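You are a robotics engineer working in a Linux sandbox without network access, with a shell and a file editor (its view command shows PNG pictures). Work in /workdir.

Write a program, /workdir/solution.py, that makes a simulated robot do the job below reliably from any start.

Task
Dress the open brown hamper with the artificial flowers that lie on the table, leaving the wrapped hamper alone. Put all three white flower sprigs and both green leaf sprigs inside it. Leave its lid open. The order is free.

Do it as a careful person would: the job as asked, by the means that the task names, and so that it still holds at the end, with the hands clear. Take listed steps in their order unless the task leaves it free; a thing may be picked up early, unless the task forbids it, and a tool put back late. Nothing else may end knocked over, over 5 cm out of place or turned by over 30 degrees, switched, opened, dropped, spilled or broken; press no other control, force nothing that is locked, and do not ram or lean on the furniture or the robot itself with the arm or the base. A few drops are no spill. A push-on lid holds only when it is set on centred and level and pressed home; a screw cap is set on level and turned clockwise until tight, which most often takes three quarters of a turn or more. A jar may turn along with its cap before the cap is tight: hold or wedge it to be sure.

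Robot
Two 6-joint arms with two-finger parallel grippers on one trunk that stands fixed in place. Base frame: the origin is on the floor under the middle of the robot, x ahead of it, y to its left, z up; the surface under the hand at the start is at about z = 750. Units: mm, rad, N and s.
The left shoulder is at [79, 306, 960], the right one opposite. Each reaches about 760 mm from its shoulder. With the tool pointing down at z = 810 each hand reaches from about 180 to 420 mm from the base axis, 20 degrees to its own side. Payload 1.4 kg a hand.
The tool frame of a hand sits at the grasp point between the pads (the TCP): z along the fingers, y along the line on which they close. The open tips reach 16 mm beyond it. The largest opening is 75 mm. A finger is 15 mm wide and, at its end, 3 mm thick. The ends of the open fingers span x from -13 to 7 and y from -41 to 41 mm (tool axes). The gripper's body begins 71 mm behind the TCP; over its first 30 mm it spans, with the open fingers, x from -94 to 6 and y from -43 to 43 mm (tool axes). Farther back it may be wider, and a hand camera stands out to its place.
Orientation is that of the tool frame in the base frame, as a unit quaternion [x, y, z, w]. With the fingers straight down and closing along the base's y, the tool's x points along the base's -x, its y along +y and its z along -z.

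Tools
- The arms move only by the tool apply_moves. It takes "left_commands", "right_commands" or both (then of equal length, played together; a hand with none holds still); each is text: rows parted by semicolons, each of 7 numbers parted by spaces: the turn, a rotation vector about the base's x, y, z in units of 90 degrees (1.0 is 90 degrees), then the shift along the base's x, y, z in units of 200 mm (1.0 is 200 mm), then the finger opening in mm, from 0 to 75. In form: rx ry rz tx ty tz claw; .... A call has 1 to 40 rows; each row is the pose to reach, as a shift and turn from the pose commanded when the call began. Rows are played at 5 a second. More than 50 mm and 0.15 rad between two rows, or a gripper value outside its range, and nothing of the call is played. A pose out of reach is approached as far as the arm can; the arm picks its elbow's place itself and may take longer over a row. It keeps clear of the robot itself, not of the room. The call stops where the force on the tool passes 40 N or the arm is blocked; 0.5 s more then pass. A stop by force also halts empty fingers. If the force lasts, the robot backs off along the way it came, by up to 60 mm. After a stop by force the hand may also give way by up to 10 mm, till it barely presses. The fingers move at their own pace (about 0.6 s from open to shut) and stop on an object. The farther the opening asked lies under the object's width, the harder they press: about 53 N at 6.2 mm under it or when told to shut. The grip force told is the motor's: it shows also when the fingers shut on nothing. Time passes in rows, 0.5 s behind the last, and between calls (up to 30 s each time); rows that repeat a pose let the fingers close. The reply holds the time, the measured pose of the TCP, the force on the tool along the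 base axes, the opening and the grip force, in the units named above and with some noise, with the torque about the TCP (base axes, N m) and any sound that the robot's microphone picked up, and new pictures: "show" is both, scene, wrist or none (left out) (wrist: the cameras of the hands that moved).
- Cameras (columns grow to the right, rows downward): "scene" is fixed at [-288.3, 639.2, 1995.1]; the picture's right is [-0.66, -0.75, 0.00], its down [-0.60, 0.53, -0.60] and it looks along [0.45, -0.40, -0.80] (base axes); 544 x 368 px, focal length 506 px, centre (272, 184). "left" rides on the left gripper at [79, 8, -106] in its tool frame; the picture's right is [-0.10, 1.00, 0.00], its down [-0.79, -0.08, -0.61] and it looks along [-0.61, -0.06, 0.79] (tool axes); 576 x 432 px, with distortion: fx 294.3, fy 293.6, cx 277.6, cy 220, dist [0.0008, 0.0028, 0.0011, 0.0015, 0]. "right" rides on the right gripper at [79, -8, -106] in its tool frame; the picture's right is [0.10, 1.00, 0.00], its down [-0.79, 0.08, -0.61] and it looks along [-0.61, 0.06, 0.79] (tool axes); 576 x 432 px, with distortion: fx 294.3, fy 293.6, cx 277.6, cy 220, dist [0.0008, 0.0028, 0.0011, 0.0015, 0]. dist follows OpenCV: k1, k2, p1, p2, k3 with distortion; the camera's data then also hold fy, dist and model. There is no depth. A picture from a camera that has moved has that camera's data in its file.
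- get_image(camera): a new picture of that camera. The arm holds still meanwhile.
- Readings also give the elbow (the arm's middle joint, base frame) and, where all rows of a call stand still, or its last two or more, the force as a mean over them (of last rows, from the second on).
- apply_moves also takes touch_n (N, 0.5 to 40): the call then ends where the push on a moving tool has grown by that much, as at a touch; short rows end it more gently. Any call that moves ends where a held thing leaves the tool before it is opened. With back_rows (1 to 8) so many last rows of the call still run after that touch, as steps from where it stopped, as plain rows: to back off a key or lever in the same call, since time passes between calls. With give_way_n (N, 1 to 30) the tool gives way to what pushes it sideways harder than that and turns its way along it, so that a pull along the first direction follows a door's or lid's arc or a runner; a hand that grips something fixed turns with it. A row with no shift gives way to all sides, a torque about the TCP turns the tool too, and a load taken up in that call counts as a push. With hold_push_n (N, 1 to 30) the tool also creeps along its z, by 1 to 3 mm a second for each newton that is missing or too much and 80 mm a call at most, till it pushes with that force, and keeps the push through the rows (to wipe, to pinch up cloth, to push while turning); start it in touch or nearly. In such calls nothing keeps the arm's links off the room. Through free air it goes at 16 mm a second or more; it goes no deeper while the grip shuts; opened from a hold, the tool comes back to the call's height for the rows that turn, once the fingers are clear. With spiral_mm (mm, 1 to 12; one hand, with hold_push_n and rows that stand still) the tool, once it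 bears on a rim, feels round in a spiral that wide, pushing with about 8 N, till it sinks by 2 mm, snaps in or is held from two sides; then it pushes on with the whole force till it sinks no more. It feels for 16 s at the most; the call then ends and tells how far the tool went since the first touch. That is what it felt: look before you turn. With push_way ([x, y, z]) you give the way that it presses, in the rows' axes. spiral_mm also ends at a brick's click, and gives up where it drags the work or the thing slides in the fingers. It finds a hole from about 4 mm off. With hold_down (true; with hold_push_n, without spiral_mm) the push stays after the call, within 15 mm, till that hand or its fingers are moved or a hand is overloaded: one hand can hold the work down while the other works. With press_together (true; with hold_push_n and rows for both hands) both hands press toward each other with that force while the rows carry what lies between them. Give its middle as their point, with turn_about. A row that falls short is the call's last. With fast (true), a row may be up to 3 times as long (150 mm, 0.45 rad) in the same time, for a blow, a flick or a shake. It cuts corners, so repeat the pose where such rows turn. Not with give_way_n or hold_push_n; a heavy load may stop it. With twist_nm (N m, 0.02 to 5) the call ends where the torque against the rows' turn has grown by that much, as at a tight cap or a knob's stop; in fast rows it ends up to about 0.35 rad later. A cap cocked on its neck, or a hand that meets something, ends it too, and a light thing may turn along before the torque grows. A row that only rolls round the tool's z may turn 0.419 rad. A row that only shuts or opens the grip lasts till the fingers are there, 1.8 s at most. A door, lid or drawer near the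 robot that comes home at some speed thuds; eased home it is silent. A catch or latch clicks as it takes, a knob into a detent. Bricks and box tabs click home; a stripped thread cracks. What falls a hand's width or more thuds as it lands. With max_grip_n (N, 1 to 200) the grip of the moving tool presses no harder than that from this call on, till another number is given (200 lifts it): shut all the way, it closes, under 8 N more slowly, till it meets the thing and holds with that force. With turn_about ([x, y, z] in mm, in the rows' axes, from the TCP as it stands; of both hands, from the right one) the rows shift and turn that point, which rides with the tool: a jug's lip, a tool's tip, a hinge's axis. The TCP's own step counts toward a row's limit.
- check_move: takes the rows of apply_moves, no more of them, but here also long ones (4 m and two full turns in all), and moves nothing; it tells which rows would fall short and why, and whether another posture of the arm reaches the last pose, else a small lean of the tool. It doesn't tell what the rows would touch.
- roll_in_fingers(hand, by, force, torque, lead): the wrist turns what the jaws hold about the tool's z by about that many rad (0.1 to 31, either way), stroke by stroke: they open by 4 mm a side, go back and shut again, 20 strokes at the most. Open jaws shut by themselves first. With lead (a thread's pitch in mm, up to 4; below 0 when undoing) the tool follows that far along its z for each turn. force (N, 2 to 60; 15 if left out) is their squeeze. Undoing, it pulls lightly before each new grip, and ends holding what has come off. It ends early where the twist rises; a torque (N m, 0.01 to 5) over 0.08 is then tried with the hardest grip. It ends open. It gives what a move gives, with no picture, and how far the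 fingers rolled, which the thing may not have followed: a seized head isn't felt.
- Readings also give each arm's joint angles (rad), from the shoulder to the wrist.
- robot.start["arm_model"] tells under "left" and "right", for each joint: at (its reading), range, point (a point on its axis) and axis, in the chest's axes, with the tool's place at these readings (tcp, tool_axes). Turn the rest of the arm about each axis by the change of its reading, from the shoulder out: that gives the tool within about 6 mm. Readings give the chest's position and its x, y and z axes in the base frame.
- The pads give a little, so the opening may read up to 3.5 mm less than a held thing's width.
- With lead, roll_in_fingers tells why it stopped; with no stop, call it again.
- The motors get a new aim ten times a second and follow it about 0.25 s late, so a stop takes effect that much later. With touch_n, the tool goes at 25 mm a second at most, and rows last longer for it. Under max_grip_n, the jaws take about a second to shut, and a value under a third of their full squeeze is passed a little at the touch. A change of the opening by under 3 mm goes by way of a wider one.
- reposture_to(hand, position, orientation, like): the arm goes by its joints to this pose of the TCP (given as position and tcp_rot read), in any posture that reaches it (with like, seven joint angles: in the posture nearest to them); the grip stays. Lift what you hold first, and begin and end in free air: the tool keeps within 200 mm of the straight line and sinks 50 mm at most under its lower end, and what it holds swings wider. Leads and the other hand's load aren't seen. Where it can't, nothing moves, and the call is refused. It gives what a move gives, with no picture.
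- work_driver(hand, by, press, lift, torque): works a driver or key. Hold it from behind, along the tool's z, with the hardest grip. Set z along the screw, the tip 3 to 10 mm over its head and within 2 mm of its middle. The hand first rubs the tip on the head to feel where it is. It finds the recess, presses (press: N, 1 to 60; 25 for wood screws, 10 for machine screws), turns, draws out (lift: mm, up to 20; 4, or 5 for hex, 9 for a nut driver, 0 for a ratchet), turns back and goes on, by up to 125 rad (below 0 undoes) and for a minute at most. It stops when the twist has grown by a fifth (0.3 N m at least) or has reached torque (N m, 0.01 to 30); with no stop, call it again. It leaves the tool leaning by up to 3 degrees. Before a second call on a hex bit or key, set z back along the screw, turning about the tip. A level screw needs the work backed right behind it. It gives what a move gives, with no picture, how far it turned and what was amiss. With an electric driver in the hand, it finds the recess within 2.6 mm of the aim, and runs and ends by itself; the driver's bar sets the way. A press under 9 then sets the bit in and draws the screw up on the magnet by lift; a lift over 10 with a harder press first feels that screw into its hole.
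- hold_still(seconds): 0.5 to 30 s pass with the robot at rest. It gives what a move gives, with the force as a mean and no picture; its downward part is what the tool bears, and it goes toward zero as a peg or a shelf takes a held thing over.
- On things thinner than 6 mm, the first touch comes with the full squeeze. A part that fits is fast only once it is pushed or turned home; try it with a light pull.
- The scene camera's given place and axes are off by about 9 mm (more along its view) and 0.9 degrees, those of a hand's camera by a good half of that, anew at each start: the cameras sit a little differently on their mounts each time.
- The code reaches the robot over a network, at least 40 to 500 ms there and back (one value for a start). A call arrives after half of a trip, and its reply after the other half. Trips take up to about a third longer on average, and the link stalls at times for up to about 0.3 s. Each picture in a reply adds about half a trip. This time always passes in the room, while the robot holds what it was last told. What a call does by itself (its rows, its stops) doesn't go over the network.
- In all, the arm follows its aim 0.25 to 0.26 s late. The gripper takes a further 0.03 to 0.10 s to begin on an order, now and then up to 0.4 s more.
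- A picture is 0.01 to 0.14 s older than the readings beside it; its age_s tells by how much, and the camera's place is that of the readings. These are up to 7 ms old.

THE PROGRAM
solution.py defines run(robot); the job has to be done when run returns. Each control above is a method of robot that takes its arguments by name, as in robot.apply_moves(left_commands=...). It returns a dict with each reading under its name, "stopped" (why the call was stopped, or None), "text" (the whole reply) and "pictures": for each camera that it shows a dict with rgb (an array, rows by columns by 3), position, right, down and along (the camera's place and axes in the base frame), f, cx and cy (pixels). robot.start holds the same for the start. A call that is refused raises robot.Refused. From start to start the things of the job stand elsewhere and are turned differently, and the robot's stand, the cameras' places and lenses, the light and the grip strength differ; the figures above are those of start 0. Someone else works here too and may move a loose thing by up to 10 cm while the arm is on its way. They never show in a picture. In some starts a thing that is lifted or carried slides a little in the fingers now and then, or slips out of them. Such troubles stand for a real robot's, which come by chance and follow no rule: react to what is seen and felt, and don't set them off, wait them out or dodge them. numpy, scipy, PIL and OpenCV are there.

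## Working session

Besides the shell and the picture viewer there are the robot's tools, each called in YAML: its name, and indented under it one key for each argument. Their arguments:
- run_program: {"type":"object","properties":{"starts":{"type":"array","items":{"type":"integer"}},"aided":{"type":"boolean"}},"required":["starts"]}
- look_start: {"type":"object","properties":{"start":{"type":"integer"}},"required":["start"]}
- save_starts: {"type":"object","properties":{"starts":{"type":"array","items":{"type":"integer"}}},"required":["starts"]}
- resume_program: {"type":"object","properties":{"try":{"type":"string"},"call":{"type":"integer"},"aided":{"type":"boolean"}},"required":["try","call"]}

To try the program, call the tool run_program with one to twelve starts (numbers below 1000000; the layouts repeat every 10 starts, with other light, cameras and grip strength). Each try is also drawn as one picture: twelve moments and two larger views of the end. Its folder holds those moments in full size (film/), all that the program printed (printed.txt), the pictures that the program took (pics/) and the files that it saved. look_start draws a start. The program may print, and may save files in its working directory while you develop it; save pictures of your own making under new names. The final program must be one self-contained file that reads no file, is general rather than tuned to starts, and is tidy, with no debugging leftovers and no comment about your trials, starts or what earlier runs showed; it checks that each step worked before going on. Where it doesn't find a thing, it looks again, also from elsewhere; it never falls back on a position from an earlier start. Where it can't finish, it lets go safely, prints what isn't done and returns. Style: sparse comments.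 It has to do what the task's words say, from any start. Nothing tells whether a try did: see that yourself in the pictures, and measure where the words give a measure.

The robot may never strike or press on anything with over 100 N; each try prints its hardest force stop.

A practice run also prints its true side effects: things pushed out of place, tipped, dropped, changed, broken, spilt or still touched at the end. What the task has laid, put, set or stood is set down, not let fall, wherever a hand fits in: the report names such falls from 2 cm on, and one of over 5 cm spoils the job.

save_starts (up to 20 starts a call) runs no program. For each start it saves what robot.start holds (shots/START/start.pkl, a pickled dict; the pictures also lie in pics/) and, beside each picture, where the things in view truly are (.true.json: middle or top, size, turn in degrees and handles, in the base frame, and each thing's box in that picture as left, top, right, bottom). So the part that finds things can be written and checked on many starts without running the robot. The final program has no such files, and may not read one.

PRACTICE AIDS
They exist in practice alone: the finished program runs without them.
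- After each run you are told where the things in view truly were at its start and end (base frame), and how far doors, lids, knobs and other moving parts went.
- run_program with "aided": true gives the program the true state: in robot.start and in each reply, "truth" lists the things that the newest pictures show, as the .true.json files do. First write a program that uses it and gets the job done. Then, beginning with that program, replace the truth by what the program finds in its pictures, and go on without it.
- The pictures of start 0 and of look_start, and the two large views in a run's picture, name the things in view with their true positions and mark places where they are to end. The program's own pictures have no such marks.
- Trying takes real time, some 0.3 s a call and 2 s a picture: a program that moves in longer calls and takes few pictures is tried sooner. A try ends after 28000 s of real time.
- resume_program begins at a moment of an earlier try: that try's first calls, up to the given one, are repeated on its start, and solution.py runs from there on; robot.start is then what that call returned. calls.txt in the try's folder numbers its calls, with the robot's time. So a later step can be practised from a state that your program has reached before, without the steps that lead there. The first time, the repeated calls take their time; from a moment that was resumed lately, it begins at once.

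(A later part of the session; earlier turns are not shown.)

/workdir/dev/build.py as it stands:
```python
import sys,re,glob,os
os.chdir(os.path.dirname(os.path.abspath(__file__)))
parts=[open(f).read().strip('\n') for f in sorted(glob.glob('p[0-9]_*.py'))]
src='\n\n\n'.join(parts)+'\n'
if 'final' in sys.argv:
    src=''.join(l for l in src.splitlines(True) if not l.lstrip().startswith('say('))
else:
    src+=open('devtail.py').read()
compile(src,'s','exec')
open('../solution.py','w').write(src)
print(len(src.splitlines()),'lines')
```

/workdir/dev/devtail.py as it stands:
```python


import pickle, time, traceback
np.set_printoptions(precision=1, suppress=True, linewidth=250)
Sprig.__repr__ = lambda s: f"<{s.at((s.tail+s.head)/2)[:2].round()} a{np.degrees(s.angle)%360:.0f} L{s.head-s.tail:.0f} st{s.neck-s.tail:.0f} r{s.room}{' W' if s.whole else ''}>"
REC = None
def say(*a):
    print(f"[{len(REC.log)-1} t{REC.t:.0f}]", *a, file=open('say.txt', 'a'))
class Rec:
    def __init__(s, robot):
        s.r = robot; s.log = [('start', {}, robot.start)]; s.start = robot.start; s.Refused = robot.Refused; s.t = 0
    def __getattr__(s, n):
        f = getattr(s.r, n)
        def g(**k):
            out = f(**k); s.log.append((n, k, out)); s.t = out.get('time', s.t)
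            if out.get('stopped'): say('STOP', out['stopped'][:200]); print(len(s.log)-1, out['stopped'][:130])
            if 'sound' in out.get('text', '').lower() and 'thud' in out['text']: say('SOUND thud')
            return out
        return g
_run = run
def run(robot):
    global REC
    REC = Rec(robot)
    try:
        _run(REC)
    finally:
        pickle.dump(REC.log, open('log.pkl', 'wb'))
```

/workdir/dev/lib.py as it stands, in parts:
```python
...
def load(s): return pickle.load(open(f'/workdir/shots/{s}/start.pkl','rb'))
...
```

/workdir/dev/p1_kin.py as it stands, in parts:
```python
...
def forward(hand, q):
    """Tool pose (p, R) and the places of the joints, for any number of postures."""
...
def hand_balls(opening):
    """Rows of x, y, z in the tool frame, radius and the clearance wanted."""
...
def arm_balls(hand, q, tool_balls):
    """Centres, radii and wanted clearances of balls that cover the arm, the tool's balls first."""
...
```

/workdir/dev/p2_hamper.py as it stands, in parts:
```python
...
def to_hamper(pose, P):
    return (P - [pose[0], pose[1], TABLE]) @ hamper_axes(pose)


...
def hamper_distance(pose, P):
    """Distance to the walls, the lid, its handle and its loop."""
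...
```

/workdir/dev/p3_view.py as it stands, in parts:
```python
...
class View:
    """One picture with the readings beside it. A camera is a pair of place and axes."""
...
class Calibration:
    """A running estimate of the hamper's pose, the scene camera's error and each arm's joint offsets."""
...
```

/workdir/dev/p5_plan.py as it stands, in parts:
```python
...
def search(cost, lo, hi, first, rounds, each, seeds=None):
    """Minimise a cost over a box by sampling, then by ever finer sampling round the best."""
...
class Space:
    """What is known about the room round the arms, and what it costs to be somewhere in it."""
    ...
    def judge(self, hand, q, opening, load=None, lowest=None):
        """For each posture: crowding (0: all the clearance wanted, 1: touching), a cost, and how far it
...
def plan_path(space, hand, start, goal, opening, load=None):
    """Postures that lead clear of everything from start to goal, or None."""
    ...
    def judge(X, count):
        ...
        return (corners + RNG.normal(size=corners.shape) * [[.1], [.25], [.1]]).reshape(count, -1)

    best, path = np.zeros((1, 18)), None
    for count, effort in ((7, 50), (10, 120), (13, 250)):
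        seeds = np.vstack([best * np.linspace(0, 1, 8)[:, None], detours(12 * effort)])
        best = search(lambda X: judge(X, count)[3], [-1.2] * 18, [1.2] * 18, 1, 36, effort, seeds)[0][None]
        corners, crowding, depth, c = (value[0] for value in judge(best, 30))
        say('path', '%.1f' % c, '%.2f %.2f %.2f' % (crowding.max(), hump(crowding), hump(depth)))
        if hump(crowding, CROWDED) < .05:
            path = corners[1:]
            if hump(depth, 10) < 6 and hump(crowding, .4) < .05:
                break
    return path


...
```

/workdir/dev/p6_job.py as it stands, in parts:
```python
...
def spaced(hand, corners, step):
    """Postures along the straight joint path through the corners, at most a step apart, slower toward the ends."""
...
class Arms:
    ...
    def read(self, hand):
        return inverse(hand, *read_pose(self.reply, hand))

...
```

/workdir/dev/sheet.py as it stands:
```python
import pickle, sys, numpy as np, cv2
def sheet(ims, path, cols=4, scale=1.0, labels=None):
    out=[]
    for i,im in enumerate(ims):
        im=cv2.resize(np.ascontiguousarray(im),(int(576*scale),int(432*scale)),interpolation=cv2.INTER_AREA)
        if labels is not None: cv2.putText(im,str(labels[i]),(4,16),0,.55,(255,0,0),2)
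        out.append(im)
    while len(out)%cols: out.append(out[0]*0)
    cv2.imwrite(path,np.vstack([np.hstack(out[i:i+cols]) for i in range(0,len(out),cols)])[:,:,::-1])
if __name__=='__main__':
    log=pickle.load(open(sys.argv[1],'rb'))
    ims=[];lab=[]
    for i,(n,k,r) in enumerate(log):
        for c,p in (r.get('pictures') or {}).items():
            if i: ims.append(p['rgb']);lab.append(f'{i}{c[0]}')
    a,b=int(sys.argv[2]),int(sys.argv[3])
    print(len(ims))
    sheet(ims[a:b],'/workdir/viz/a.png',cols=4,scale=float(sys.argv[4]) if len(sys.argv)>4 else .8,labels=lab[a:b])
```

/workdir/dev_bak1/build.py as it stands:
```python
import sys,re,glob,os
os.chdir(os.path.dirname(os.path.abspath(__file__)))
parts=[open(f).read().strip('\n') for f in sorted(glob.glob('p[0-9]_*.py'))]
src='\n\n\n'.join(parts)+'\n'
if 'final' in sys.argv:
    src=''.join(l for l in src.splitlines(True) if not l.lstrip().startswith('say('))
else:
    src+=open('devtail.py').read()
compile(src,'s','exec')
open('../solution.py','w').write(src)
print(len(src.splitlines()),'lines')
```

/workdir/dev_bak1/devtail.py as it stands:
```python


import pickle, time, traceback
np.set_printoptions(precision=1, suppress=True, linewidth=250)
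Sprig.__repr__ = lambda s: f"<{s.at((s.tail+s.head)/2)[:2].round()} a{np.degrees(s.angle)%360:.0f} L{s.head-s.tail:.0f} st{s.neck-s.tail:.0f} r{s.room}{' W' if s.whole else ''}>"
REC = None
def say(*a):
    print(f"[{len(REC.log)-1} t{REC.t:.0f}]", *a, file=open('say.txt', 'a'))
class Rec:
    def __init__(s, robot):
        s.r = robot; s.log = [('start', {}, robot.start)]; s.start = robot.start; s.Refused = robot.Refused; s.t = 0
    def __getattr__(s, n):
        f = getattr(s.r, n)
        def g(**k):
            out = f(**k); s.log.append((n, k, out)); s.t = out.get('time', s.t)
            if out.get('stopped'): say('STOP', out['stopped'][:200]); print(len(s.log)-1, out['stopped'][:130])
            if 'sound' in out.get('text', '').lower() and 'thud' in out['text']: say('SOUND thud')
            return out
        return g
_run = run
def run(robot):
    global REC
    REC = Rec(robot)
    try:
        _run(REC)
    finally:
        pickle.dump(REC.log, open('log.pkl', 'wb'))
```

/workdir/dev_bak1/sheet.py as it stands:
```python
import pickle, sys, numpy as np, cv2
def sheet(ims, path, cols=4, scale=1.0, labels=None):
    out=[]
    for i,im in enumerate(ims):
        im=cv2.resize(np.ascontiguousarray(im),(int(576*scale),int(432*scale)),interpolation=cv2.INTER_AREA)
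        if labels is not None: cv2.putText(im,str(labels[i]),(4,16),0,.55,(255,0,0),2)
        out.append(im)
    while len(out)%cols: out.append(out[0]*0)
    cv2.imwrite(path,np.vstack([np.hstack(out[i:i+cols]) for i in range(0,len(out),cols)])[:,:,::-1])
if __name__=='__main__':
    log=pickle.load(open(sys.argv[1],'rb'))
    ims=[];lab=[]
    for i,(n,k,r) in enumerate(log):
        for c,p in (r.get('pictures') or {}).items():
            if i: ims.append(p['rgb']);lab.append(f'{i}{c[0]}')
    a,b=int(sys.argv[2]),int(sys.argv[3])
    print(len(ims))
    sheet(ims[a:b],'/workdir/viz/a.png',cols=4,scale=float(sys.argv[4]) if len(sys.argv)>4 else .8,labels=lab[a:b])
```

run_program:
  starts: [37,38,39,36,34,32]

```text
start 37: the program ran to its end; ended at 364 s after 93 calls; force stops 0; side effects: none; picture: runs/007_start37/film.png
truly, at the start (base frame, mm): white flower sprig middle [478.0, 350.0, 757.0], turned 48.0 degrees; brown hamper middle [445.0, 81.0, 812.0], turned -122.0 degrees; white flower sprig middle [500.0, 302.0, 755.0], turned -90.0 degrees; white flower sprig middle [440.0, -302.0, 757.0], turned -3.0 degrees; leaf sprig middle [456.0, -200.0, 755.0], turned -90.0 degrees; leaf sprig middle [519.0, -339.0, 756.0], turned 4.0 degrees; brown hamper lid middle [516.0, 194.0, 971.0], turned to 110.0 degrees (shut 0.0, open 110.0); sponge middle [620.0, 510.0, 766.0]; tea tin lid middle [595.0, -520.0, 857.0], turned -90.0 degrees; lemon tart box middle [703.0, -304.0, 887.0], turned 5.0 degrees; tea tin middle [595.0, -520.0, 806.0], turned -90.0 degrees; large brocade gift tub middle [704.0, -358.0, 900.0], turned 7.0 degrees; prayer mat case middle [705.0, -211.0, 954.0], turned 21.0 degrees; tape dispenser middle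 [695.0, 275.0, 895.0], turned -90.0 degrees; lid middle [595.0, -605.0, 849.0], turned -90.0 degrees; orange marmalade jar middle [595.0, -605.0, 801.0], turned -90.0 degrees
truly, at the end (base frame, mm): white flower sprig middle [435.0, 58.0, 766.0], turned 34.0 degrees; brown hamper middle [445.0, 81.0, 812.0], turned -122.0 degrees; white flower sprig middle [451.0, 64.0, 764.0], turned -135.0 degrees; white flower sprig middle [463.0, 88.0, 764.0], turned 58.0 degrees; leaf sprig middle [460.0, 116.0, 762.0], turned 42.0 degrees; leaf sprig middle [466.0, 94.0, 771.0], turned 55.0 degrees; tea tin lid middle [595.0, -520.0, 857.0], turned -90.0 degrees; brown hamper lid middle [516.0, 194.0, 971.0], turned to 110.0 degrees (shut 0.0, open 110.0); lid middle [595.0, -605.0, 849.0], turned -90.0 degrees; tea tin middle [595.0, -520.0, 806.0], turned -90.0 degrees
truly, parts that move: brown hamper lid turns from 0 (shut) to 110 (open) degrees: 110 at the start, 110 to 110 on the way, 110 at the end; packed hamper lid turns from 0 (shut) to 110 (open) degrees: 109.5 at the start, 109.5 to 109.5 on the way, 109.5 at the end; spray bottle trigger turns from 0 (shut) to 20 (open) degrees: -0 at the start, -0 to -0 on the way, -0 at the end
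Step given up: no clear path for the left arm
5 of 5 sprigs are in the hamper

start 38: the program ran to its end; ended at 279 s after 78 calls; force stops 0; side effects: none; picture: runs/007_start38/film.png
truly, at the start (base frame, mm): white flower sprig middle [428.0, 400.0, 757.0], turned 48.0 degrees; brown hamper middle [391.0, 136.0, 812.0], turned -161.0 degrees; white flower sprig middle [450.0, 352.0, 755.0], turned -90.0 degrees; white flower sprig middle [390.0, -252.0, 757.0], turned -3.0 degrees; leaf sprig middle [406.0, -150.0, 755.0], turned -90.0 degrees; leaf sprig middle [469.0, -289.0, 756.0], turned 4.0 degrees; tea tin lid middle [545.0, -470.0, 857.0], turned -90.0 degrees; tea tin middle [545.0, -470.0, 806.0], turned -90.0 degrees; large brocade gift tub middle [654.0, -308.0, 900.0], turned 7.0 degrees; lemon tart box middle [653.0, -254.0, 887.0], turned 5.0 degrees; sponge middle [570.0, 560.0, 766.0]; prayer mat case middle [655.0, -161.0, 954.0], turned 21.0 degrees; lid middle [545.0, -555.0, 849.0], turned -90.0 degrees; orange marmalade jar middle [545.0, -555.0, 801.0], turned -90.0 degrees; small brocade gift tub middle [734.0, -316.0, 908.0], turned 8.0 degrees; shrink film middle [726.0, -211.0, 903.0]
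truly, at the end (base frame, mm): white flower sprig middle [394.0, 120.0, 767.0], turned -7.0 degrees; brown hamper middle [391.0, 136.0, 812.0], turned -161.0 degrees; white flower sprig middle [389.0, 101.0, 771.0], turned -150.0 degrees; white flower sprig middle [386.0, 131.0, 764.0], turned -154.0 degrees; leaf sprig middle [425.0, 123.0, 762.0], turned -159.0 degrees; tea tin lid middle [545.0, -470.0, 857.0], turned -90.0 degrees; lid middle [545.0, -555.0, 849.0], turned -90.0 degrees; tea tin middle [545.0, -470.0, 806.0], turned -90.0 degrees; orange marmalade jar middle [545.0, -555.0, 801.0], turned -90.0 degrees; brown hamper lid middle [518.0, 180.0, 971.0], turned to 110.0 degrees (shut 0.0, open 110.0)
truly, parts that move: packed hamper lid turns from 0 (shut) to 110 (open) degrees: 109.5 at the start, 109.5 to 109.5 on the way, 109.5 at the end; brown hamper lid turns from 0 (shut) to 110 (open) degrees: 110 at the start, 110 to 110 on the way, 110 at the end
5 of 5 sprigs are in the hamper

start 39: the program ran to its end; ended at 248 s after 74 calls; force stops 0; side effects: none; picture: runs/007_start39/film.png
truly, at the start (base frame, mm): white flower sprig middle [478.0, 350.0, 757.0], turned 48.0 degrees; brown hamper middle [423.0, 13.0, 812.0], turned -154.0 degrees; white flower sprig middle [500.0, 302.0, 755.0], turned -90.0 degrees; white flower sprig middle [440.0, -302.0, 757.0], turned -3.0 degrees; leaf sprig middle [456.0, -200.0, 755.0], turned -90.0 degrees; leaf sprig middle [519.0, -339.0, 756.0], turned 4.0 degrees; brown hamper lid middle [544.0, 71.0, 971.0], turned to 110.0 degrees (shut 0.0, open 110.0); tea tin lid middle [595.0, -520.0, 857.0], turned -90.0 degrees; tape dispenser middle [695.0, 275.0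, 895.0], turned -90.0 degrees; tea tin middle [595.0, -520.0, 806.0], turned -90.0 degrees; lemon tart box middle [703.0, -304.0, 887.0], turned 5.0 degrees; large brocade gift tub middle [704.0, -358.0, 900.0], turned 7.0 degrees; prayer mat case middle [705.0, -211.0, 954.0], turned 21.0 degrees; sponge middle [620.0, 510.0, 766.0]; glue stick middle [700.0, 340.0, 1009.0], turned -90.0 degrees; lid middle [595.0, -605.0, 849.0], turned -90.0 degrees
truly, at the end (base frame, mm): white flower sprig middle [448.0, 21.0, 770.0], turned 16.0 degrees; brown hamper middle [423.0, 13.0, 812.0], turned -154.0 degrees; white flower sprig middle [395.0, -31.0, 762.0], turned -171.0 degrees; white flower sprig middle [410.0, 8.0, 764.0], turned -168.0 degrees; leaf sprig middle [453.0, 12.0, 762.0], turned -133.0 degrees; leaf sprig middle [447.0, 25.0, 763.0], turned 42.0 degrees; tea tin lid middle [595.0, -520.0, 857.0], turned -90.0 degrees
truly, parts that move: brown hamper lid turns from 0 (shut) to 110 (open) degrees: 110 at the start, 110 to 110 on the way, 110 at the end; packed hamper lid turns from 0 (shut) to 110 (open) degrees: 109.5 at the start, 109.5 to 109.5 on the way, 109.5 at the end
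5 of 5 sprigs are in the hamper

start 36: the program ran to its end; ended at 246 s after 72 calls; force stops 0; side effects: none; picture: runs/007_start36/film.png
truly, at the start (base frame, mm): white flower sprig middle [528.0, 400.0, 757.0], turned 48.0 degrees; brown hamper middle [453.0, 45.0, 812.0], turned -166.0 degrees; white flower sprig middle [550.0, 352.0, 755.0], turned -90.0 degrees; white flower sprig middle [490.0, -252.0, 757.0], turned -3.0 degrees; leaf sprig middle [506.0, -150.0, 755.0], turned -90.0 degrees; leaf sprig middle [569.0, -289.0, 756.0], turned 4.0 degrees; tea tin lid middle [645.0, -470.0, 857.0], turned -90.0 degrees; tea tin middle [645.0, -470.0, 806.0], turned -90.0 degrees; large brocade gift tub middle [754.0, -308.0, 900.0], turned 7.0 degrees; lid middle [645.0, -555.0, 849.0], turned -90.0 degrees; lemon tart box middle [753.0, -254.0, 887.0], turned 5.0 degrees; sponge middle [670.0, 560.0, 766.0]; orange marmalade jar middle [645.0, -555.0, 801.0], turned -90.0 degrees; prayer mat case middle [755.0, -161.0, 954.0], turned 21.0 degrees; brown hamper lid middle [583.0, 78.0, 971.0], turned to 110.0 degrees (shut 0.0, open 110.0); honey jar middle [645.0, -640.0, 798.0], turned -90.0 degrees
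truly, at the end (base frame, mm): white flower sprig middle [417.0, 27.0, 764.0], turned 24.0 degrees; brown hamper middle [453.0, 45.0, 812.0], turned -166.0 degrees; white flower sprig middle [465.0, 18.0, 762.0], turned -141.0 degrees; white flower sprig middle [465.0, 55.0, 764.0], turned 22.0 degrees; leaf sprig middle [492.0, 84.0, 762.0], turned -142.0 degrees; leaf sprig middle [477.0, 54.0, 763.0], turned -143.0 degrees
truly, parts that move: brown hamper lid turns from 0 (shut) to 110 (open) degrees: 110 at the start, 110 to 110 on the way, 110 at the end; packed hamper lid turns from 0 (shut) to 110 (open) degrees: 109.5 at the start, 109.5 to 109.5 on the way, 109.5 at the end; spray bottle trigger turns from 0 (shut) to 20 (open) degrees: -0 at the start, -0 to -0 on the way, -0 at the end
5 of 5 sprigs are in the hamper

start 34: the program ran to its end; ended at 279 s after 74 calls; force stops 0; side effects: none; picture: runs/007_start34/film.png
truly, at the start (base frame, mm): white flower sprig middle [478.0, 350.0, 757.0], turned 48.0 degrees; brown hamper middle [422.0, -1.0, 812.0], turned -27.0 degrees; white flower sprig middle [500.0, 302.0, 755.0], turned -90.0 degrees; white flower sprig middle [440.0, -302.0, 757.0], turned -3.0 degrees; leaf sprig middle [456.0, -200.0, 755.0], turned -90.0 degrees; leaf sprig middle [519.0, -339.0, 756.0], turned 4.0 degrees; brown hamper lid middle [303.0, 60.0, 971.0], turned to 110.0 degrees (shut 0.0, open 110.0); tea tin lid middle [595.0, -520.0, 857.0], turned -90.0 degrees; tape dispenser middle [695.0, 275.0, 895.0], turned -90.0 degrees; tea tin middle [595.0, -520.0, 806.0], turned -90.0 degrees; lemon tart box middle [703.0, -304.0, 887.0], turned 5.0 degrees; large brocade gift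 tub middle [704.0, -358.0, 900.0], turned 7.0 degrees; prayer mat case middle [705.0, -211.0, 954.0], turned 21.0 degrees; glue stick middle [700.0, 340.0, 1009.0], turned -90.0 degrees; sponge middle [620.0, 510.0, 766.0]; orange marmalade jar middle [595.0, -605.0, 801.0], turned -90.0 degrees
truly, at the end (base frame, mm): white flower sprig middle [465.0, -7.0, 766.0], turned 152.0 degrees; brown hamper middle [422.0, -1.0, 812.0], turned -27.0 degrees; white flower sprig middle [428.0, 26.0, 764.0], turned -36.0 degrees; white flower sprig middle [401.0, 3.0, 764.0], turned 138.0 degrees; leaf sprig middle [468.0, 5.0, 762.0], turned 140.0 degrees; leaf sprig middle [428.0, -2.0, 763.0], turned -52.0 degrees; brown hamper lid middle [303.0, 60.0, 971.0], turned to 110.0 degrees (shut 0.0, open 110.0)
truly, parts that move: brown hamper lid turns from 0 (shut) to 110 (open) degrees: 110 at the start, 110 to 110 on the way, 110 at the end; packed hamper lid turns from 0 (shut) to 110 (open) degrees: 109.5 at the start, 109.5 to 109.5 on the way, 109.5 at the end
5 of 5 sprigs are in the hamper

start 32: the program ran to its end; ended at 257 s after 74 calls; force stops 0; side effects: none; picture: runs/007_start32/film.png
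truly, at the start (base frame, mm): white flower sprig middle [428.0, 400.0, 757.0], turned 48.0 degrees; brown hamper middle [400.0, 134.0, 812.0], turned -177.0 degrees; white flower sprig middle [450.0, 352.0, 755.0], turned -90.0 degrees; white flower sprig middle [390.0, -252.0, 757.0], turned -3.0 degrees; leaf sprig middle [406.0, -150.0, 755.0], turned -90.0 degrees; leaf sprig middle [469.0, -289.0, 756.0], turned 4.0 degrees; brown hamper lid middle [534.0, 141.0, 971.0], turned to 110.0 degrees (shut 0.0, open 110.0); tea tin lid middle [545.0, -470.0, 857.0], turned -90.0 degrees; tea tin middle [545.0, -470.0, 806.0], turned -90.0 degrees; large brocade gift tub middle [654.0, -308.0, 900.0], turned 7.0 degrees; lemon tart box middle [653.0, -254.0, 887.0], turned 5.0 degrees; lid middle [545.0, -555.0, 849.0], turned -90.0 degrees; orange marmalade jar middle [545.0, -555.0, 801.0], turned -90.0 degrees; glue stick middle [650.0, 390.0, 1009.0], turned -90.0 degrees; shrink film middle [726.0, -211.0, 903.0]; florist foam block middle [731.0, -241.0, 839.0], turned -81.0 degrees
truly, at the end (base frame, mm): white flower sprig middle [387.0, 145.0, 764.0], turned 180.0 degrees; brown hamper middle [400.0, 134.0, 812.0], turned -177.0 degrees; white flower sprig middle [391.0, 102.0, 767.0], turned -156.0 degrees; white flower sprig middle [411.0, 145.0, 764.0], turned -3.0 degrees; leaf sprig middle [424.0, 155.0, 768.0], turned -14.0 degrees; leaf sprig middle [396.0, 143.0, 767.0], turned 34.0 degrees; tea tin lid middle [545.0, -470.0, 857.0], turned -90.0 degrees; lid middle [545.0, -555.0, 849.0], turned -90.0 degrees; tea tin middle [545.0, -470.0, 806.0], turned -90.0 degrees; orange marmalade jar middle [545.0, -555.0, 801.0], turned -90.0 degrees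; lid middle [545.0, -640.0, 842.0], turned -90.0 degrees
truly, parts that move: brown hamper lid turns from 0 (shut) to 110 (open) degrees: 110 at the start, 110 to 110 on the way, 110 at the end; packed hamper lid turns from 0 (shut) to 110 (open) degrees: 109.5 at the start, 109.5 to 109.5 on the way, 109.5 at the end
5 of 5 sprigs are in the hamper
```

```bash
cd /workdir/runs; cat > ../dev/scan.py <<'EOF'
import sys,re,glob,pickle,numpy as np
for d in sys.argv[1:]:
    T=open(d+'/say.txt').read().splitlines()
    L=pickle.load(open(d+'/log.pkl','rb'))
    odd=[]
    for l in T:
        m=re.search(r'again \(array\(\[(.*?)\]\), (-?\d+)',l)
        if m and (np.abs([float(v) for v in m[1].split(',')]).max()>13 or abs(int(m[2]))>5): odd.append(l[:70])
        if 'again None' in l or 'moved?' in l or 'STOP' in l: odd.append(l[:170])
    heard=[(i,l) for i,(n,k,r) in enumerate(L) for l in r['text'].splitlines() if 'heard' in l or 'out of reach' in l]
    g=[float(l.split()[3]) for l in T if '] grip' in l]
    downs=[l for l in T if '] down' in l]
    z=[float(re.findall(r'\[([^\[\]]*)\]',l)[1].split()[2]) for l in downs]
    F=max(np.linalg.norm(r[h+'_ft_force']) for n,k,r in L for h in('left','right'))
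    print(d,'grips',g,'z',[round(v) for v in z if v<45],'laid',[int(l.split()[-1]) for l in T if '] laid' in l],'minshare',min(float(re.search(r'share (\S+)',l)[1]) for l in T if 'share' in l),'F%.0f'%F,'pics',sum(len(r['pictures']) for n,k,r in L),odd,heard)
EOF
python3 ../dev/scan.py 006_start2[135] 007_*; grep -E "path|transfer|place" 007_start37/say.txt | sed -n 1,40p | cut -c1-140 | grep -B6 -A3 -E "0\.[789][0-9] 0\.[0-9]+ [0-9]" | head -30; cd ../dev;  python3 - <<'EOF'
import pickle,sys
from sheet import sheet
ims=[];lab=[]
for d in('006_start21','007_start38'):
    log=pickle.load(open(f'../runs/{d}/log.pkl','rb'))
    P=[(i,c,p) for i,(n,k,r) in enumerate(log) for c,p in r['pictures'].items() if c!='scene']
    for i,c,p in P[-2:]: ims.append(p['rgb']);lab.append(f'{d[-2:]}:{i}{c[0]}')
sheet(ims,'/workdir/viz/a.png',cols=2,scale=1.,labels=lab)
EOF
```

```text
006_start21 grips [2.8, 2.8, 2.5, 2.5, 2.5] z [4, 2, 3, 10, 12] laid [139, 170, 131, 111, 117] minshare 0.91 F16 pics 44 ['[52 t206] again (array([ 18.1, -10.8,   0. ]), 0)'] []
006_start23 grips [2.7, 2.3, 2.3, 2.7, 2.7] z [4, 7, 11, 7, 16] laid [170, 135, 133, 162, 181] minshare 0.91 F20 pics 46 [] []
006_start25 grips [2.6, 2.2, 2.6, 2.6, 2.2] z [5, 5, 10, 2, 13] laid [149, 128, 158, 97, 142] minshare 0.81 F16 pics 46 [] [(70, 'heard: thud')]
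007_start32 grips [2.7, 2.7, 2.5, 2.7, 2.5] z [4, 3, 8, 4, 6] laid [109, 150, 153, 181, 117] minshare 0.78 F20 pics 42 [] []
007_start34 grips [2.9, 2.5, 2.5, 2.5, 2.9] z [1, 4, 5, 4, 3] laid [119, 128, 142, 179, 163] minshare 0.81 F13 pics 42 [] []
007_start36 grips [2.6, 2.6, 2.4, 2.6, 2.4] z [5, 13, 5, 4, 2] laid [150, 162, 139, 144, 129] minshare 0.8 F13 pics 42 ['[59 t208] again (array([17.8, -5.2,  0. ]), 1)'] []
007_start37 grips [2.8, 2.5, 2.5, 2.5, 2.8, 2.5] z [6, 2, 4, 15, 7] laid [135, 112, 142, 180, 147] minshare 0.9 F11 pics 46 ['[49 t206] again (array([16.1,  4. ,  0. ]), -1)'] []
007_start38 grips [2.4, 2.8, 2.4, 2.4, 2.4] z [5, 3, 9, 4, 6] laid [135, 176, 157, 109, 171] minshare 0.78 F14 pics 44 [] []
007_start39 grips [2.7, 2.3, 2.7, 2.7, 2.3] z [4, 4, 12, 11, 4] laid [153, 131, 162, 165, 84] minshare 0.78 F14 pics 42 ['[48 t171] again (array([  2.3, -15.1,   0. ]), -1)', '[61 t210] again (array([  4.2, -13.3,   0. ]), 0)'] []
[26 t108] path 5.7 0.48 0.37 1.98
[28 t125] place [ 15.   22.  -24.8   0.5   0.3  -5.3   0. ] cost 0.2 crowding 0.15
[33 t138] path 2.7 0.06 0.06 1.02
[35 t146] transfer left <[493. 301.] a178 L157 st122 r22 W> [ 96.2   1.2   5.4 -17.8   5.9] cost 7.5 [51.3 -0. ]
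[35 t146] path 5.8 0.51 0.11 5.00
[40 t165] place [18.3 30.2 21.6  0.8 -0.8 -7.8  1.2] cost 0.1 crowding 0.06
[40 t165] path 25.2 0.95 0.57 4.00
[40 t165] path 23.9 0.92 0.25 4.49
[40 t165] path 18.6 0.84 0.17 0.00
[40 t165] path 0.7 0.69 0.00 0.00
[45 t184] path 6.7 0.68 0.08 0.02
[47 t193] path 1.9 -0.00 -0.00 0.00
```

View /workdir/viz/a.png

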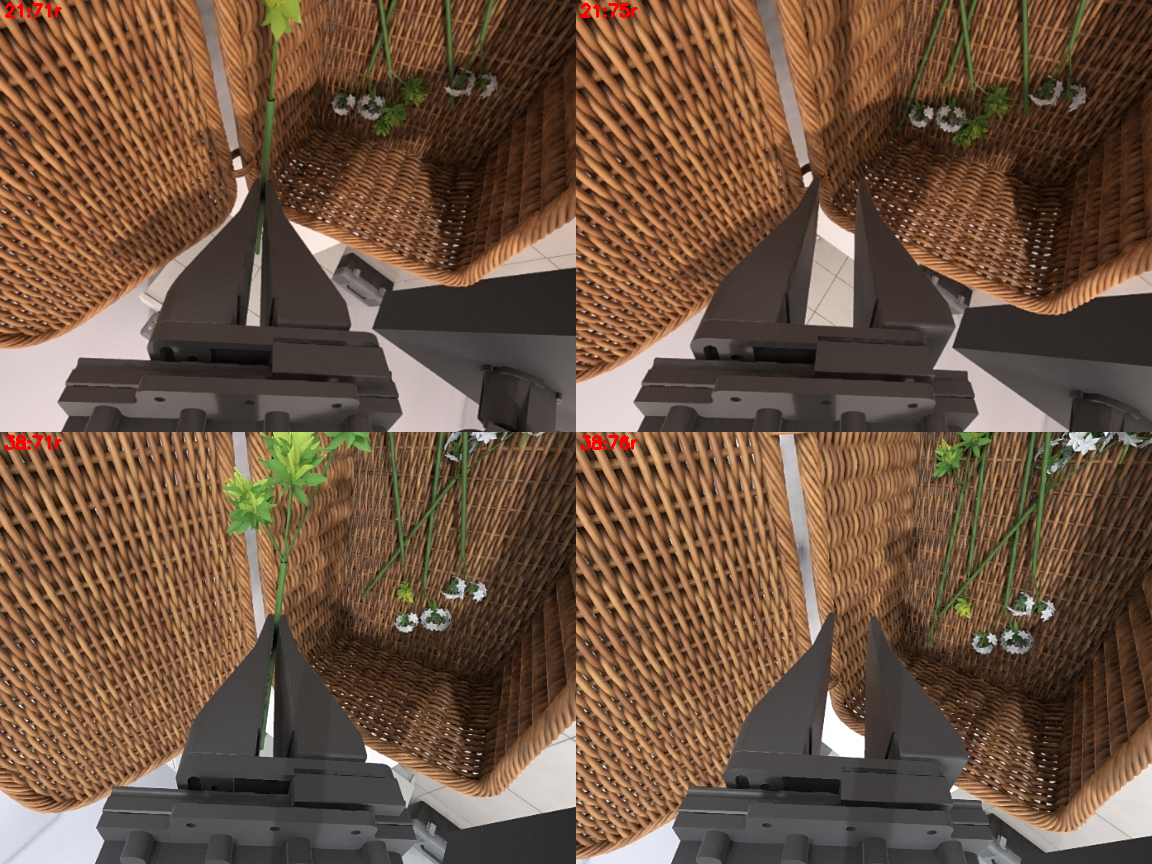

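```bash
cd /workdir/dev; export OMP_NUM_THREADS=1; cat > t6.py <<'EOF'
import mock, types
from mock import *
mock.say=lambda *a:None
probs=pickle.load(open('/tmp/pr3.pkl','rb'))
views=[View(pickle.load(open('/workdir/shots/0/start.pkl','rb')),'scene')]
def mk(st):
    c=Calibration(views); c.state=st['state']; sp=Space(c); sp.free=st['free']; sp.beyond=st['beyond']; return sp
for i in(13,37):
    kd,st,a=probs[i]; sp=mk(st); p=mock.plan_path(sp,*a); h=a[0]
    Q=spaced(h,np.vstack([a[1],p]),45); load=a[4]; 
    for q in Q[:9]:
        tool=np.vstack([hand_balls(0),load]); C,r,w=arm_balls(h,q,tool); c=1-(hamper_distance(sp.hamper,C)-r)/w; k=c.argmax()
        print(i,forward(h,q)['p'].round(),np.degrees(q).round(),k,C[k].round(),to_hamper(sp.hamper,C[k]).round(),'%.2f'%c[k],sp.judge(h,q,0,load)[2].round())
EOF
python3 t6.py; cut -c1-420 /tmp/batch2.txt | grep -vE "\) 5 t2.*\['5 of 5" ; wc -l /tmp/batch2.txt
```

```text
13 [479. 360. 872.] [  9.  27.  96.  39. -13.  47.] 17 [489. 298. 973.] [-207.  -73.  223.] 0.66 67.0
13 [486. 359. 917.] [  9.  22.  94.  41. -13.  44.] 33 [ 448.  361. 1084.] [-239. -142.  334.] -0.01 61.0
13 [488. 357. 961.] [  9.  17.  92.  43. -13.  40.] 17 [ 488.  298. 1064.] [-205.  -74.  314.] 0.23 42.0
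13 [ 485.  355. 1006.] [  9.  11.  90.  45. -13.  37.] 15 [ 429.  333. 1068.] [-205. -143.  318.] 0.23 33.0
13 [ 477.  351. 1050.] [  9.   6.  89.  47. -13.  34.] 15 [ 417.  328. 1107.] [-195. -150.  357.] -0.67 8.0
13 [ 465.  347. 1092.] [  9.   1.  87.  48. -13.  31.] 15 [ 401.  323. 1145.] [-182. -161.  395.] -2.17 0.0
13 [ 458.  331. 1123.] [  7.  -1.  84.  50. -12.  28.] 26 [ 423.  353. 1087.] [-219. -158.  337.] -1.81 0.0
13 [ 471.  289. 1130.] [-1.  2. 78. 52. -8. 24.] 25 [ 418.  322. 1082.] [-190. -147.  332.] -0.28 0.0
13 [ 478.  245. 1137.] [-8.  5. 73. 54. -4. 20.] 25 [ 425.  281. 1089.] [-158. -118.  339.] -0.04 0.0
37 [512. 309. 865.] [  8.  19. 126. -17. -19.  -4.] 36 [ 403.  350. 1047.] [-206. -175.  297.] 0.64 42.0
37 [527. 312. 907.] [  9.  15. 124. -17. -21.  -2.] 36 [ 400.  354. 1076.] [-208. -179.  326.] 0.49 42.0
37 [537. 314. 949.] [ 10.  12. 122. -17. -24.  -1.] 33 [ 412.  361. 1057.] [-220. -173.  307.] 0.41 42.0
37 [544. 316. 993.] [ 11.   8. 121. -17. -26.   1.] 33 [ 409.  365. 1088.] [-222. -178.  338.] 0.09 47.0
37 [ 545.  317. 1037.] [ 11.   4. 119. -18. -29.   3.] 15 [ 464.  309. 1066.] [-203. -101.  316.] 0.33 39.0
37 [ 543.  318. 1082.] [ 12.   1. 117. -18. -31.   4.] 15 [ 459.  312. 1101.] [-202. -107.  351.] -0.55 32.0
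37 [ 536.  317. 1125.] [ 13.  -3. 115. -18. -34.   6.] 24 [ 426.  365. 1048.] [-230. -163.  298.] -1.28 5.0
37 [ 525.  316. 1168.] [ 14.  -6. 113. -18. -36.   7.] 24 [ 426.  370. 1082.] [-235. -166.  332.] -1.66 4.0
37 [ 510.  313. 1210.] [ 14. -10. 112. -19. -39.   9.] 24 [ 422.  375. 1117.] [-236. -172.  367.] -2.78 0.0
RESULT 8 55 (361, 98, 22) 5 t275 calls 87 pics 50 cpu 51 {'joint': 9, 'self': (33, 59), 'hamper': (12, 2), 'organiser': (41, 62), 'wrapped': (51, 35), 'tin': (44, 37), 'jar': (130, 37), 'arms': (213, 15)} falls [6, 6, 6, 2, 6] ['Step given up: the fingers missed the stem', '5 of 5 sprigs are in the hamper']
RESULT 7 107 (444, 71, 51) 5 t274 calls 83 pics 50 cpu 49 {'joint': 8, 'self': (32, 36), 'hamper': (4, 17), 'organiser': (43, 54), 'wrapped': (59, 74), 'tin': (42, 74), 'jar': (129, 74), 'arms': (212, 33)} falls [33, 30, 4, 6, 27] ['Step given up: no hand has room to move the sprig', '5 of 5 sprigs are in the hamper']
RESULT 4 406 (456, 29, 69) 5 t388 calls 104 pics 64 cpu 70 {'joint': 8, 'self': (32, 71), 'hamper': (9, 22), 'organiser': (41, 96), 'wrapped': (55, 54), 'tin': (27, 54), 'jar': (116, 52), 'arms': (333, 29)} falls [7, 8, 3, 8, 6] ['5 of 5 sprigs are in the hamper']
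RESULT 3 835 (417, 75, 137) 5 t565 calls 156 pics 77 cpu 94 {'joint': 6, 'self': (40, 127), 'hamper': (1, 96, 'r0', 'pick', '[376 -86 849]'), 'organiser': (39, 148), 'wrapped': (58, 28), 'tin': (38, 28), 'jar': (114, 30), 'arms': (153, 42)} falls [7, 8, 28, 1, 2] ['Step given up: no room for the hand at the sprig', 'Step given up: the sprig is not where it was', 'Step given up: the sprig is not where it was', 'Step g
RESULT 6 559 (497, 43, 17) 5 t270 calls 83 pics 60 cpu 73 {'joint': 9, 'self': (40, 1), 'hamper': (4, 19), 'organiser': (34, 75), 'wrapped': (44, 27), 'tin': (44, 29), 'jar': (129, 28), 'arms': (276, 3)} falls [32, 33, 37, 3, 8] ['Step given up: no hand has room to move the sprig', 'Step given up: no hand has room to move the sprig', 'Step given up: no hand has room to move the sprig', 'Step given up: no hand has roo
RESULT 5 289 (493, 44, -87) 5 t334 calls 94 pics 64 cpu 63 {'joint': 6, 'self': (42, 78), 'hamper': (6, 46), 'organiser': (44, 85), 'wrapped': (55, 21), 'tin': (41, 21), 'jar': (128, 21), 'arms': (214, 40)} falls [8, 8, 8, 24, 7] ['5 of 5 sprigs are in the hamper']
14 /tmp/batch2.txt
```

```bash
ps aux | grep -E "batch|mock" | head -3 | cut -c1-150; cd /workdir/dev; sed -i 's/if hump(crowding, CROWDED) < .05:/if hump(crowding, CROWDED + .1) < .05:/' p5_plan.py; python3 build.py
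```

```text
agent     3069  0.0  0.0   4320  2680 ?        S    20:20   0:00 grep -E batch|mock
1349 lines
```

run_program:
  starts: [27,40,43,45]

```text
start 27: the program ran to its end; ended at 325 s after 80 calls; force stops 1, the hardest at 40 N; side effects: none; picture: runs/008_start27/film.png
truly, at the start (base frame, mm): white flower sprig middle [478.0, 350.0, 757.0], turned 48.0 degrees; brown hamper middle [445.0, 81.0, 812.0], turned -122.0 degrees; white flower sprig middle [500.0, 302.0, 755.0], turned -90.0 degrees; white flower sprig middle [440.0, -302.0, 757.0], turned -3.0 degrees; leaf sprig middle [456.0, -200.0, 755.0], turned -90.0 degrees; leaf sprig middle [519.0, -339.0, 756.0], turned 4.0 degrees; brown hamper lid middle [516.0, 194.0, 971.0], turned to 110.0 degrees (shut 0.0, open 110.0); sponge middle [620.0, 510.0, 766.0]; tea tin lid middle [595.0, -520.0, 857.0], turned -90.0 degrees; lemon tart box middle [703.0, -304.0, 887.0], turned 5.0 degrees; tea tin middle [595.0, -520.0, 806.0], turned -90.0 degrees; large brocade gift tub middle [704.0, -358.0, 900.0], turned 7.0 degrees; prayer mat case middle [705.0, -211.0, 954.0], turned 21.0 degrees; tape dispenser middle [695.0, 275.0, 895.0], turned -90.0 degrees; glue stick middle [700.0, 340.0, 1009.0], turned -90.0 degrees; orange marmalade jar middle [595.0, -605.0, 801.0], turned -90.0 degrees
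truly, at the end (base frame, mm): white flower sprig middle [437.0, 58.0, 766.0], turned 36.0 degrees; brown hamper middle [445.0, 81.0, 812.0], turned -122.0 degrees; white flower sprig middle [440.0, 33.0, 772.0], turned -132.0 degrees; white flower sprig middle [467.0, 84.0, 764.0], turned 63.0 degrees; leaf sprig middle [461.0, 124.0, 762.0], turned 42.0 degrees; leaf sprig middle [451.0, 73.0, 767.0], turned 51.0 degrees; tea tin lid middle [595.0, -520.0, 857.0], turned -90.0 degrees; brown hamper lid middle [516.0, 194.0, 971.0], turned to 110.0 degrees (shut 0.0, open 110.0); lid middle [595.0, -605.0, 849.0], turned -90.0 degrees; tea tin middle [595.0, -520.0, 806.0], turned -90.0 degrees
truly, parts that move: brown hamper lid turns from 0 (shut) to 110 (open) degrees: 110 at the start, 110 to 110 on the way, 110 at the end; packed hamper lid turns from 0 (shut) to 110 (open) degrees: 109.5 at the start, 109.5 to 109.5 on the way, 109.5 at the end; spray bottle trigger turns from 0 (shut) to 20 (open) degrees: -0 at the start, -0 to -0 on the way, -0 at the end
26 stopped in row 2 (left hand): the force on the tool passed its limit at 40 N (the readings are from after the stop); the commanded
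5 of 5 sprigs are in the hamper

start 40: the program ran to its end; ended at 281 s after 75 calls; force stops 0; side effects: none; picture: runs/008_start40/film.png
truly, at the start (base frame, mm): white flower sprig middle [378.0, 400.0, 757.0], turned 48.0 degrees; brown hamper middle [304.0, 102.0, 812.0], turned -169.0 degrees; white flower sprig middle [400.0, 352.0, 755.0], turned -90.0 degrees; white flower sprig middle [340.0, -252.0, 757.0], turned -3.0 degrees; leaf sprig middle [356.0, -150.0, 755.0], turned -90.0 degrees; leaf sprig middle [419.0, -289.0, 756.0], turned 4.0 degrees; tea tin lid middle [495.0, -470.0, 857.0], turned -90.0 degrees; large brocade gift tub middle [604.0, -308.0, 900.0], turned 7.0 degrees; lemon tart box middle [603.0, -254.0, 887.0], turned 5.0 degrees; tea tin middle [495.0, -470.0, 806.0], turned -90.0 degrees; sponge middle [520.0, 560.0, 766.0]; prayer mat case middle [605.0, -161.0, 954.0], turned 21.0 degrees; glue stick middle [600.0, 390.0, 1009.0], turned -90.0 degrees; lid middle [495.0, -555.0, 849.0], turned -90.0 degrees; small brocade gift tub middle [684.0, -316.0, 908.0], turned 8.0 degrees; orange marmalade jar middle [495.0, -555.0, 801.0], turned -90.0 degrees
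truly, at the end (base frame, mm): white flower sprig middle [299.0, 99.0, 764.0], turned 21.0 degrees; brown hamper middle [304.0, 102.0, 812.0], turned -169.0 degrees; white flower sprig middle [344.0, 84.0, 762.0], turned -154.0 degrees; white flower sprig middle [297.0, 114.0, 774.0], turned 173.0 degrees; leaf sprig middle [361.0, 149.0, 762.0], turned -156.0 degrees; leaf sprig middle [289.0, 93.0, 765.0], turned 163.0 degrees; tea tin lid middle [495.0, -470.0, 857.0], turned -90.0 degrees; lid middle [495.0, -555.0, 849.0], turned -90.0 degrees; tea tin middle [495.0, -470.0, 806.0], turned -90.0 degrees; orange marmalade jar middle [495.0, -555.0, 801.0], turned -90.0 degrees; lid middle [495.0, -640.0, 842.0], turned -90.0 degrees; honey jar middle [495.0, -640.0, 798.0], turned -90.0 degrees; brown hamper lid middle [436.0, 127.0, 971.0], turned to 110.0 degrees (shut 0.0, open 110.0); sponge middle [520.0, 560.0, 766.0]; glue stick middle [600.0, 390.0, 1009.0], turned -90.0 degrees; large brocade gift tub middle [604.0, -308.0, 900.0], turned 7.0 degrees
truly, parts that move: brown hamper lid turns from 0 (shut) to 110 (open) degrees: 110 at the start, 110 to 110 on the way, 110 at the end; packed hamper lid turns from 0 (shut) to 110 (open) degrees: 109.5 at the start, 109.5 to 109.5 on the way, 109.5 at the end
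5 of 5 sprigs are in the hamper

start 43: the program ran to its end; ended at 394 s after 97 calls; force stops 0; side effects: none; picture: runs/008_start43/film.png
truly, at the start (base frame, mm): white flower sprig middle [428.0, 450.0, 757.0], turned 48.0 degrees; brown hamper middle [453.0, 121.0, 812.0], turned 93.0 degrees; white flower sprig middle [450.0, 402.0, 755.0], turned -90.0 degrees; white flower sprig middle [390.0, -202.0, 757.0], turned -3.0 degrees; leaf sprig middle [406.0, -100.0, 755.0], turned -90.0 degrees; leaf sprig middle [469.0, -239.0, 756.0], turned 4.0 degrees; tea tin lid middle [545.0, -420.0, 857.0], turned -90.0 degrees; tea tin middle [545.0, -420.0, 806.0], turned -90.0 degrees; lid middle [545.0, -505.0, 849.0], turned -90.0 degrees; large brocade gift tub middle [654.0, -258.0, 900.0], turned 7.0 degrees; orange marmalade jar middle [545.0, -505.0, 801.0], turned -90.0 degrees; lemon tart box middle [653.0, -204.0, 887.0], turned 5.0 degrees; sponge middle [570.0, 610.0, 766.0]; brown hamper lid middle [460.0, -13.0, 971.0], turned to 110.0 degrees (shut 0.0, open 110.0); prayer mat case middle [655.0, -111.0, 954.0], turned 21.0 degrees; lid middle [545.0, -590.0, 842.0], turned -90.0 degrees
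truly, at the end (base frame, mm): white flower sprig middle [455.0, 106.0, 764.0], turned 110.0 degrees; brown hamper middle [453.0, 121.0, 812.0], turned 93.0 degrees; white flower sprig middle [476.0, 165.0, 764.0], turned -72.0 degrees; white flower sprig middle [440.0, 126.0, 766.0], turned 55.0 degrees; leaf sprig middle [491.0, 144.0, 771.0], turned -68.0 degrees; leaf sprig middle [458.0, 132.0, 764.0], turned -107.0 degrees; tea tin lid middle [545.0, -420.0, 857.0], turned -90.0 degrees; lid middle [545.0, -505.0, 849.0], turned -90.0 degrees; lid middle [545.0, -590.0, 842.0], turned -90.0 degrees; tea tin middle [545.0, -420.0, 806.0], turned -90.0 degrees; orange marmalade jar middle [545.0, -505.0, 801.0], turned -90.0 degrees; honey jar middle [545.0, -590.0, 798.0], turned -90.0 degrees
truly, parts that move: brown hamper lid turns from 0 (shut) to 110 (open) degrees: 110 at the start, 110 to 110 on the way, 110 at the end; packed hamper lid turns from 0 (shut) to 110 (open) degrees: 109.5 at the start, 109.5 to 109.5 on the way, 109.5 at the end; spray bottle trigger turns from 0 (shut) to 20 (open) degrees: -0 at the start, -0 to -0 on the way, -0 at the end
Step given up: no room for the hand at the sprig
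5 of 5 sprigs are in the hamper

start 45: the program ran to its end; ended at 254 s after 74 calls; force stops 0; side effects: none; picture: runs/008_start45/film.png
truly, at the start (base frame, mm): white flower sprig middle [528.0, 400.0, 757.0], turned 48.0 degrees; brown hamper middle [467.0, 49.0, 812.0], turned -145.0 degrees; white flower sprig middle [550.0, 352.0, 755.0], turned -90.0 degrees; white flower sprig middle [490.0, -252.0, 757.0], turned -3.0 degrees; leaf sprig middle [506.0, -150.0, 755.0], turned -90.0 degrees; leaf sprig middle [569.0, -289.0, 756.0], turned 4.0 degrees; tea tin lid middle [645.0, -470.0, 857.0], turned -90.0 degrees; tea tin middle [645.0, -470.0, 806.0], turned -90.0 degrees; lid middle [645.0, -555.0, 849.0], turned -90.0 degrees; large brocade gift tub middle [754.0, -308.0, 900.0], turned 7.0 degrees; lemon tart box middle [753.0, -254.0, 887.0], turned 5.0 degrees; sponge middle [670.0, 560.0, 766.0]; orange marmalade jar middle [645.0, -555.0, 801.0], turned -90.0 degrees; prayer mat case middle [755.0, -161.0, 954.0], turned 21.0 degrees; honey jar middle [645.0, -640.0, 798.0], turned -90.0 degrees; small brocade gift tub middle [834.0, -316.0, 908.0], turned 8.0 degrees
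truly, at the end (base frame, mm): white flower sprig middle [447.0, 43.0, 766.0], turned 56.0 degrees; brown hamper middle [467.0, 49.0, 812.0], turned -145.0 degrees; white flower sprig middle [453.0, 9.0, 764.0], turned -154.0 degrees; white flower sprig middle [463.0, 58.0, 764.0], turned -149.0 degrees; leaf sprig middle [475.0, 81.0, 765.0], turned 5.0 degrees; leaf sprig middle [496.0, 70.0, 763.0], turned 25.0 degrees
truly, parts that move: brown hamper lid turns from 0 (shut) to 110 (open) degrees: 110 at the start, 110 to 110 on the way, 110 at the end; packed hamper lid turns from 0 (shut) to 110 (open) degrees: 109.5 at the start, 109.5 to 109.5 on the way, 109.5 at the end; spray bottle trigger turns from 0 (shut) to 20 (open) degrees: -0 at the start, -0 to -0 on the way, -0 at the end
5 of 5 sprigs are in the hamper
```

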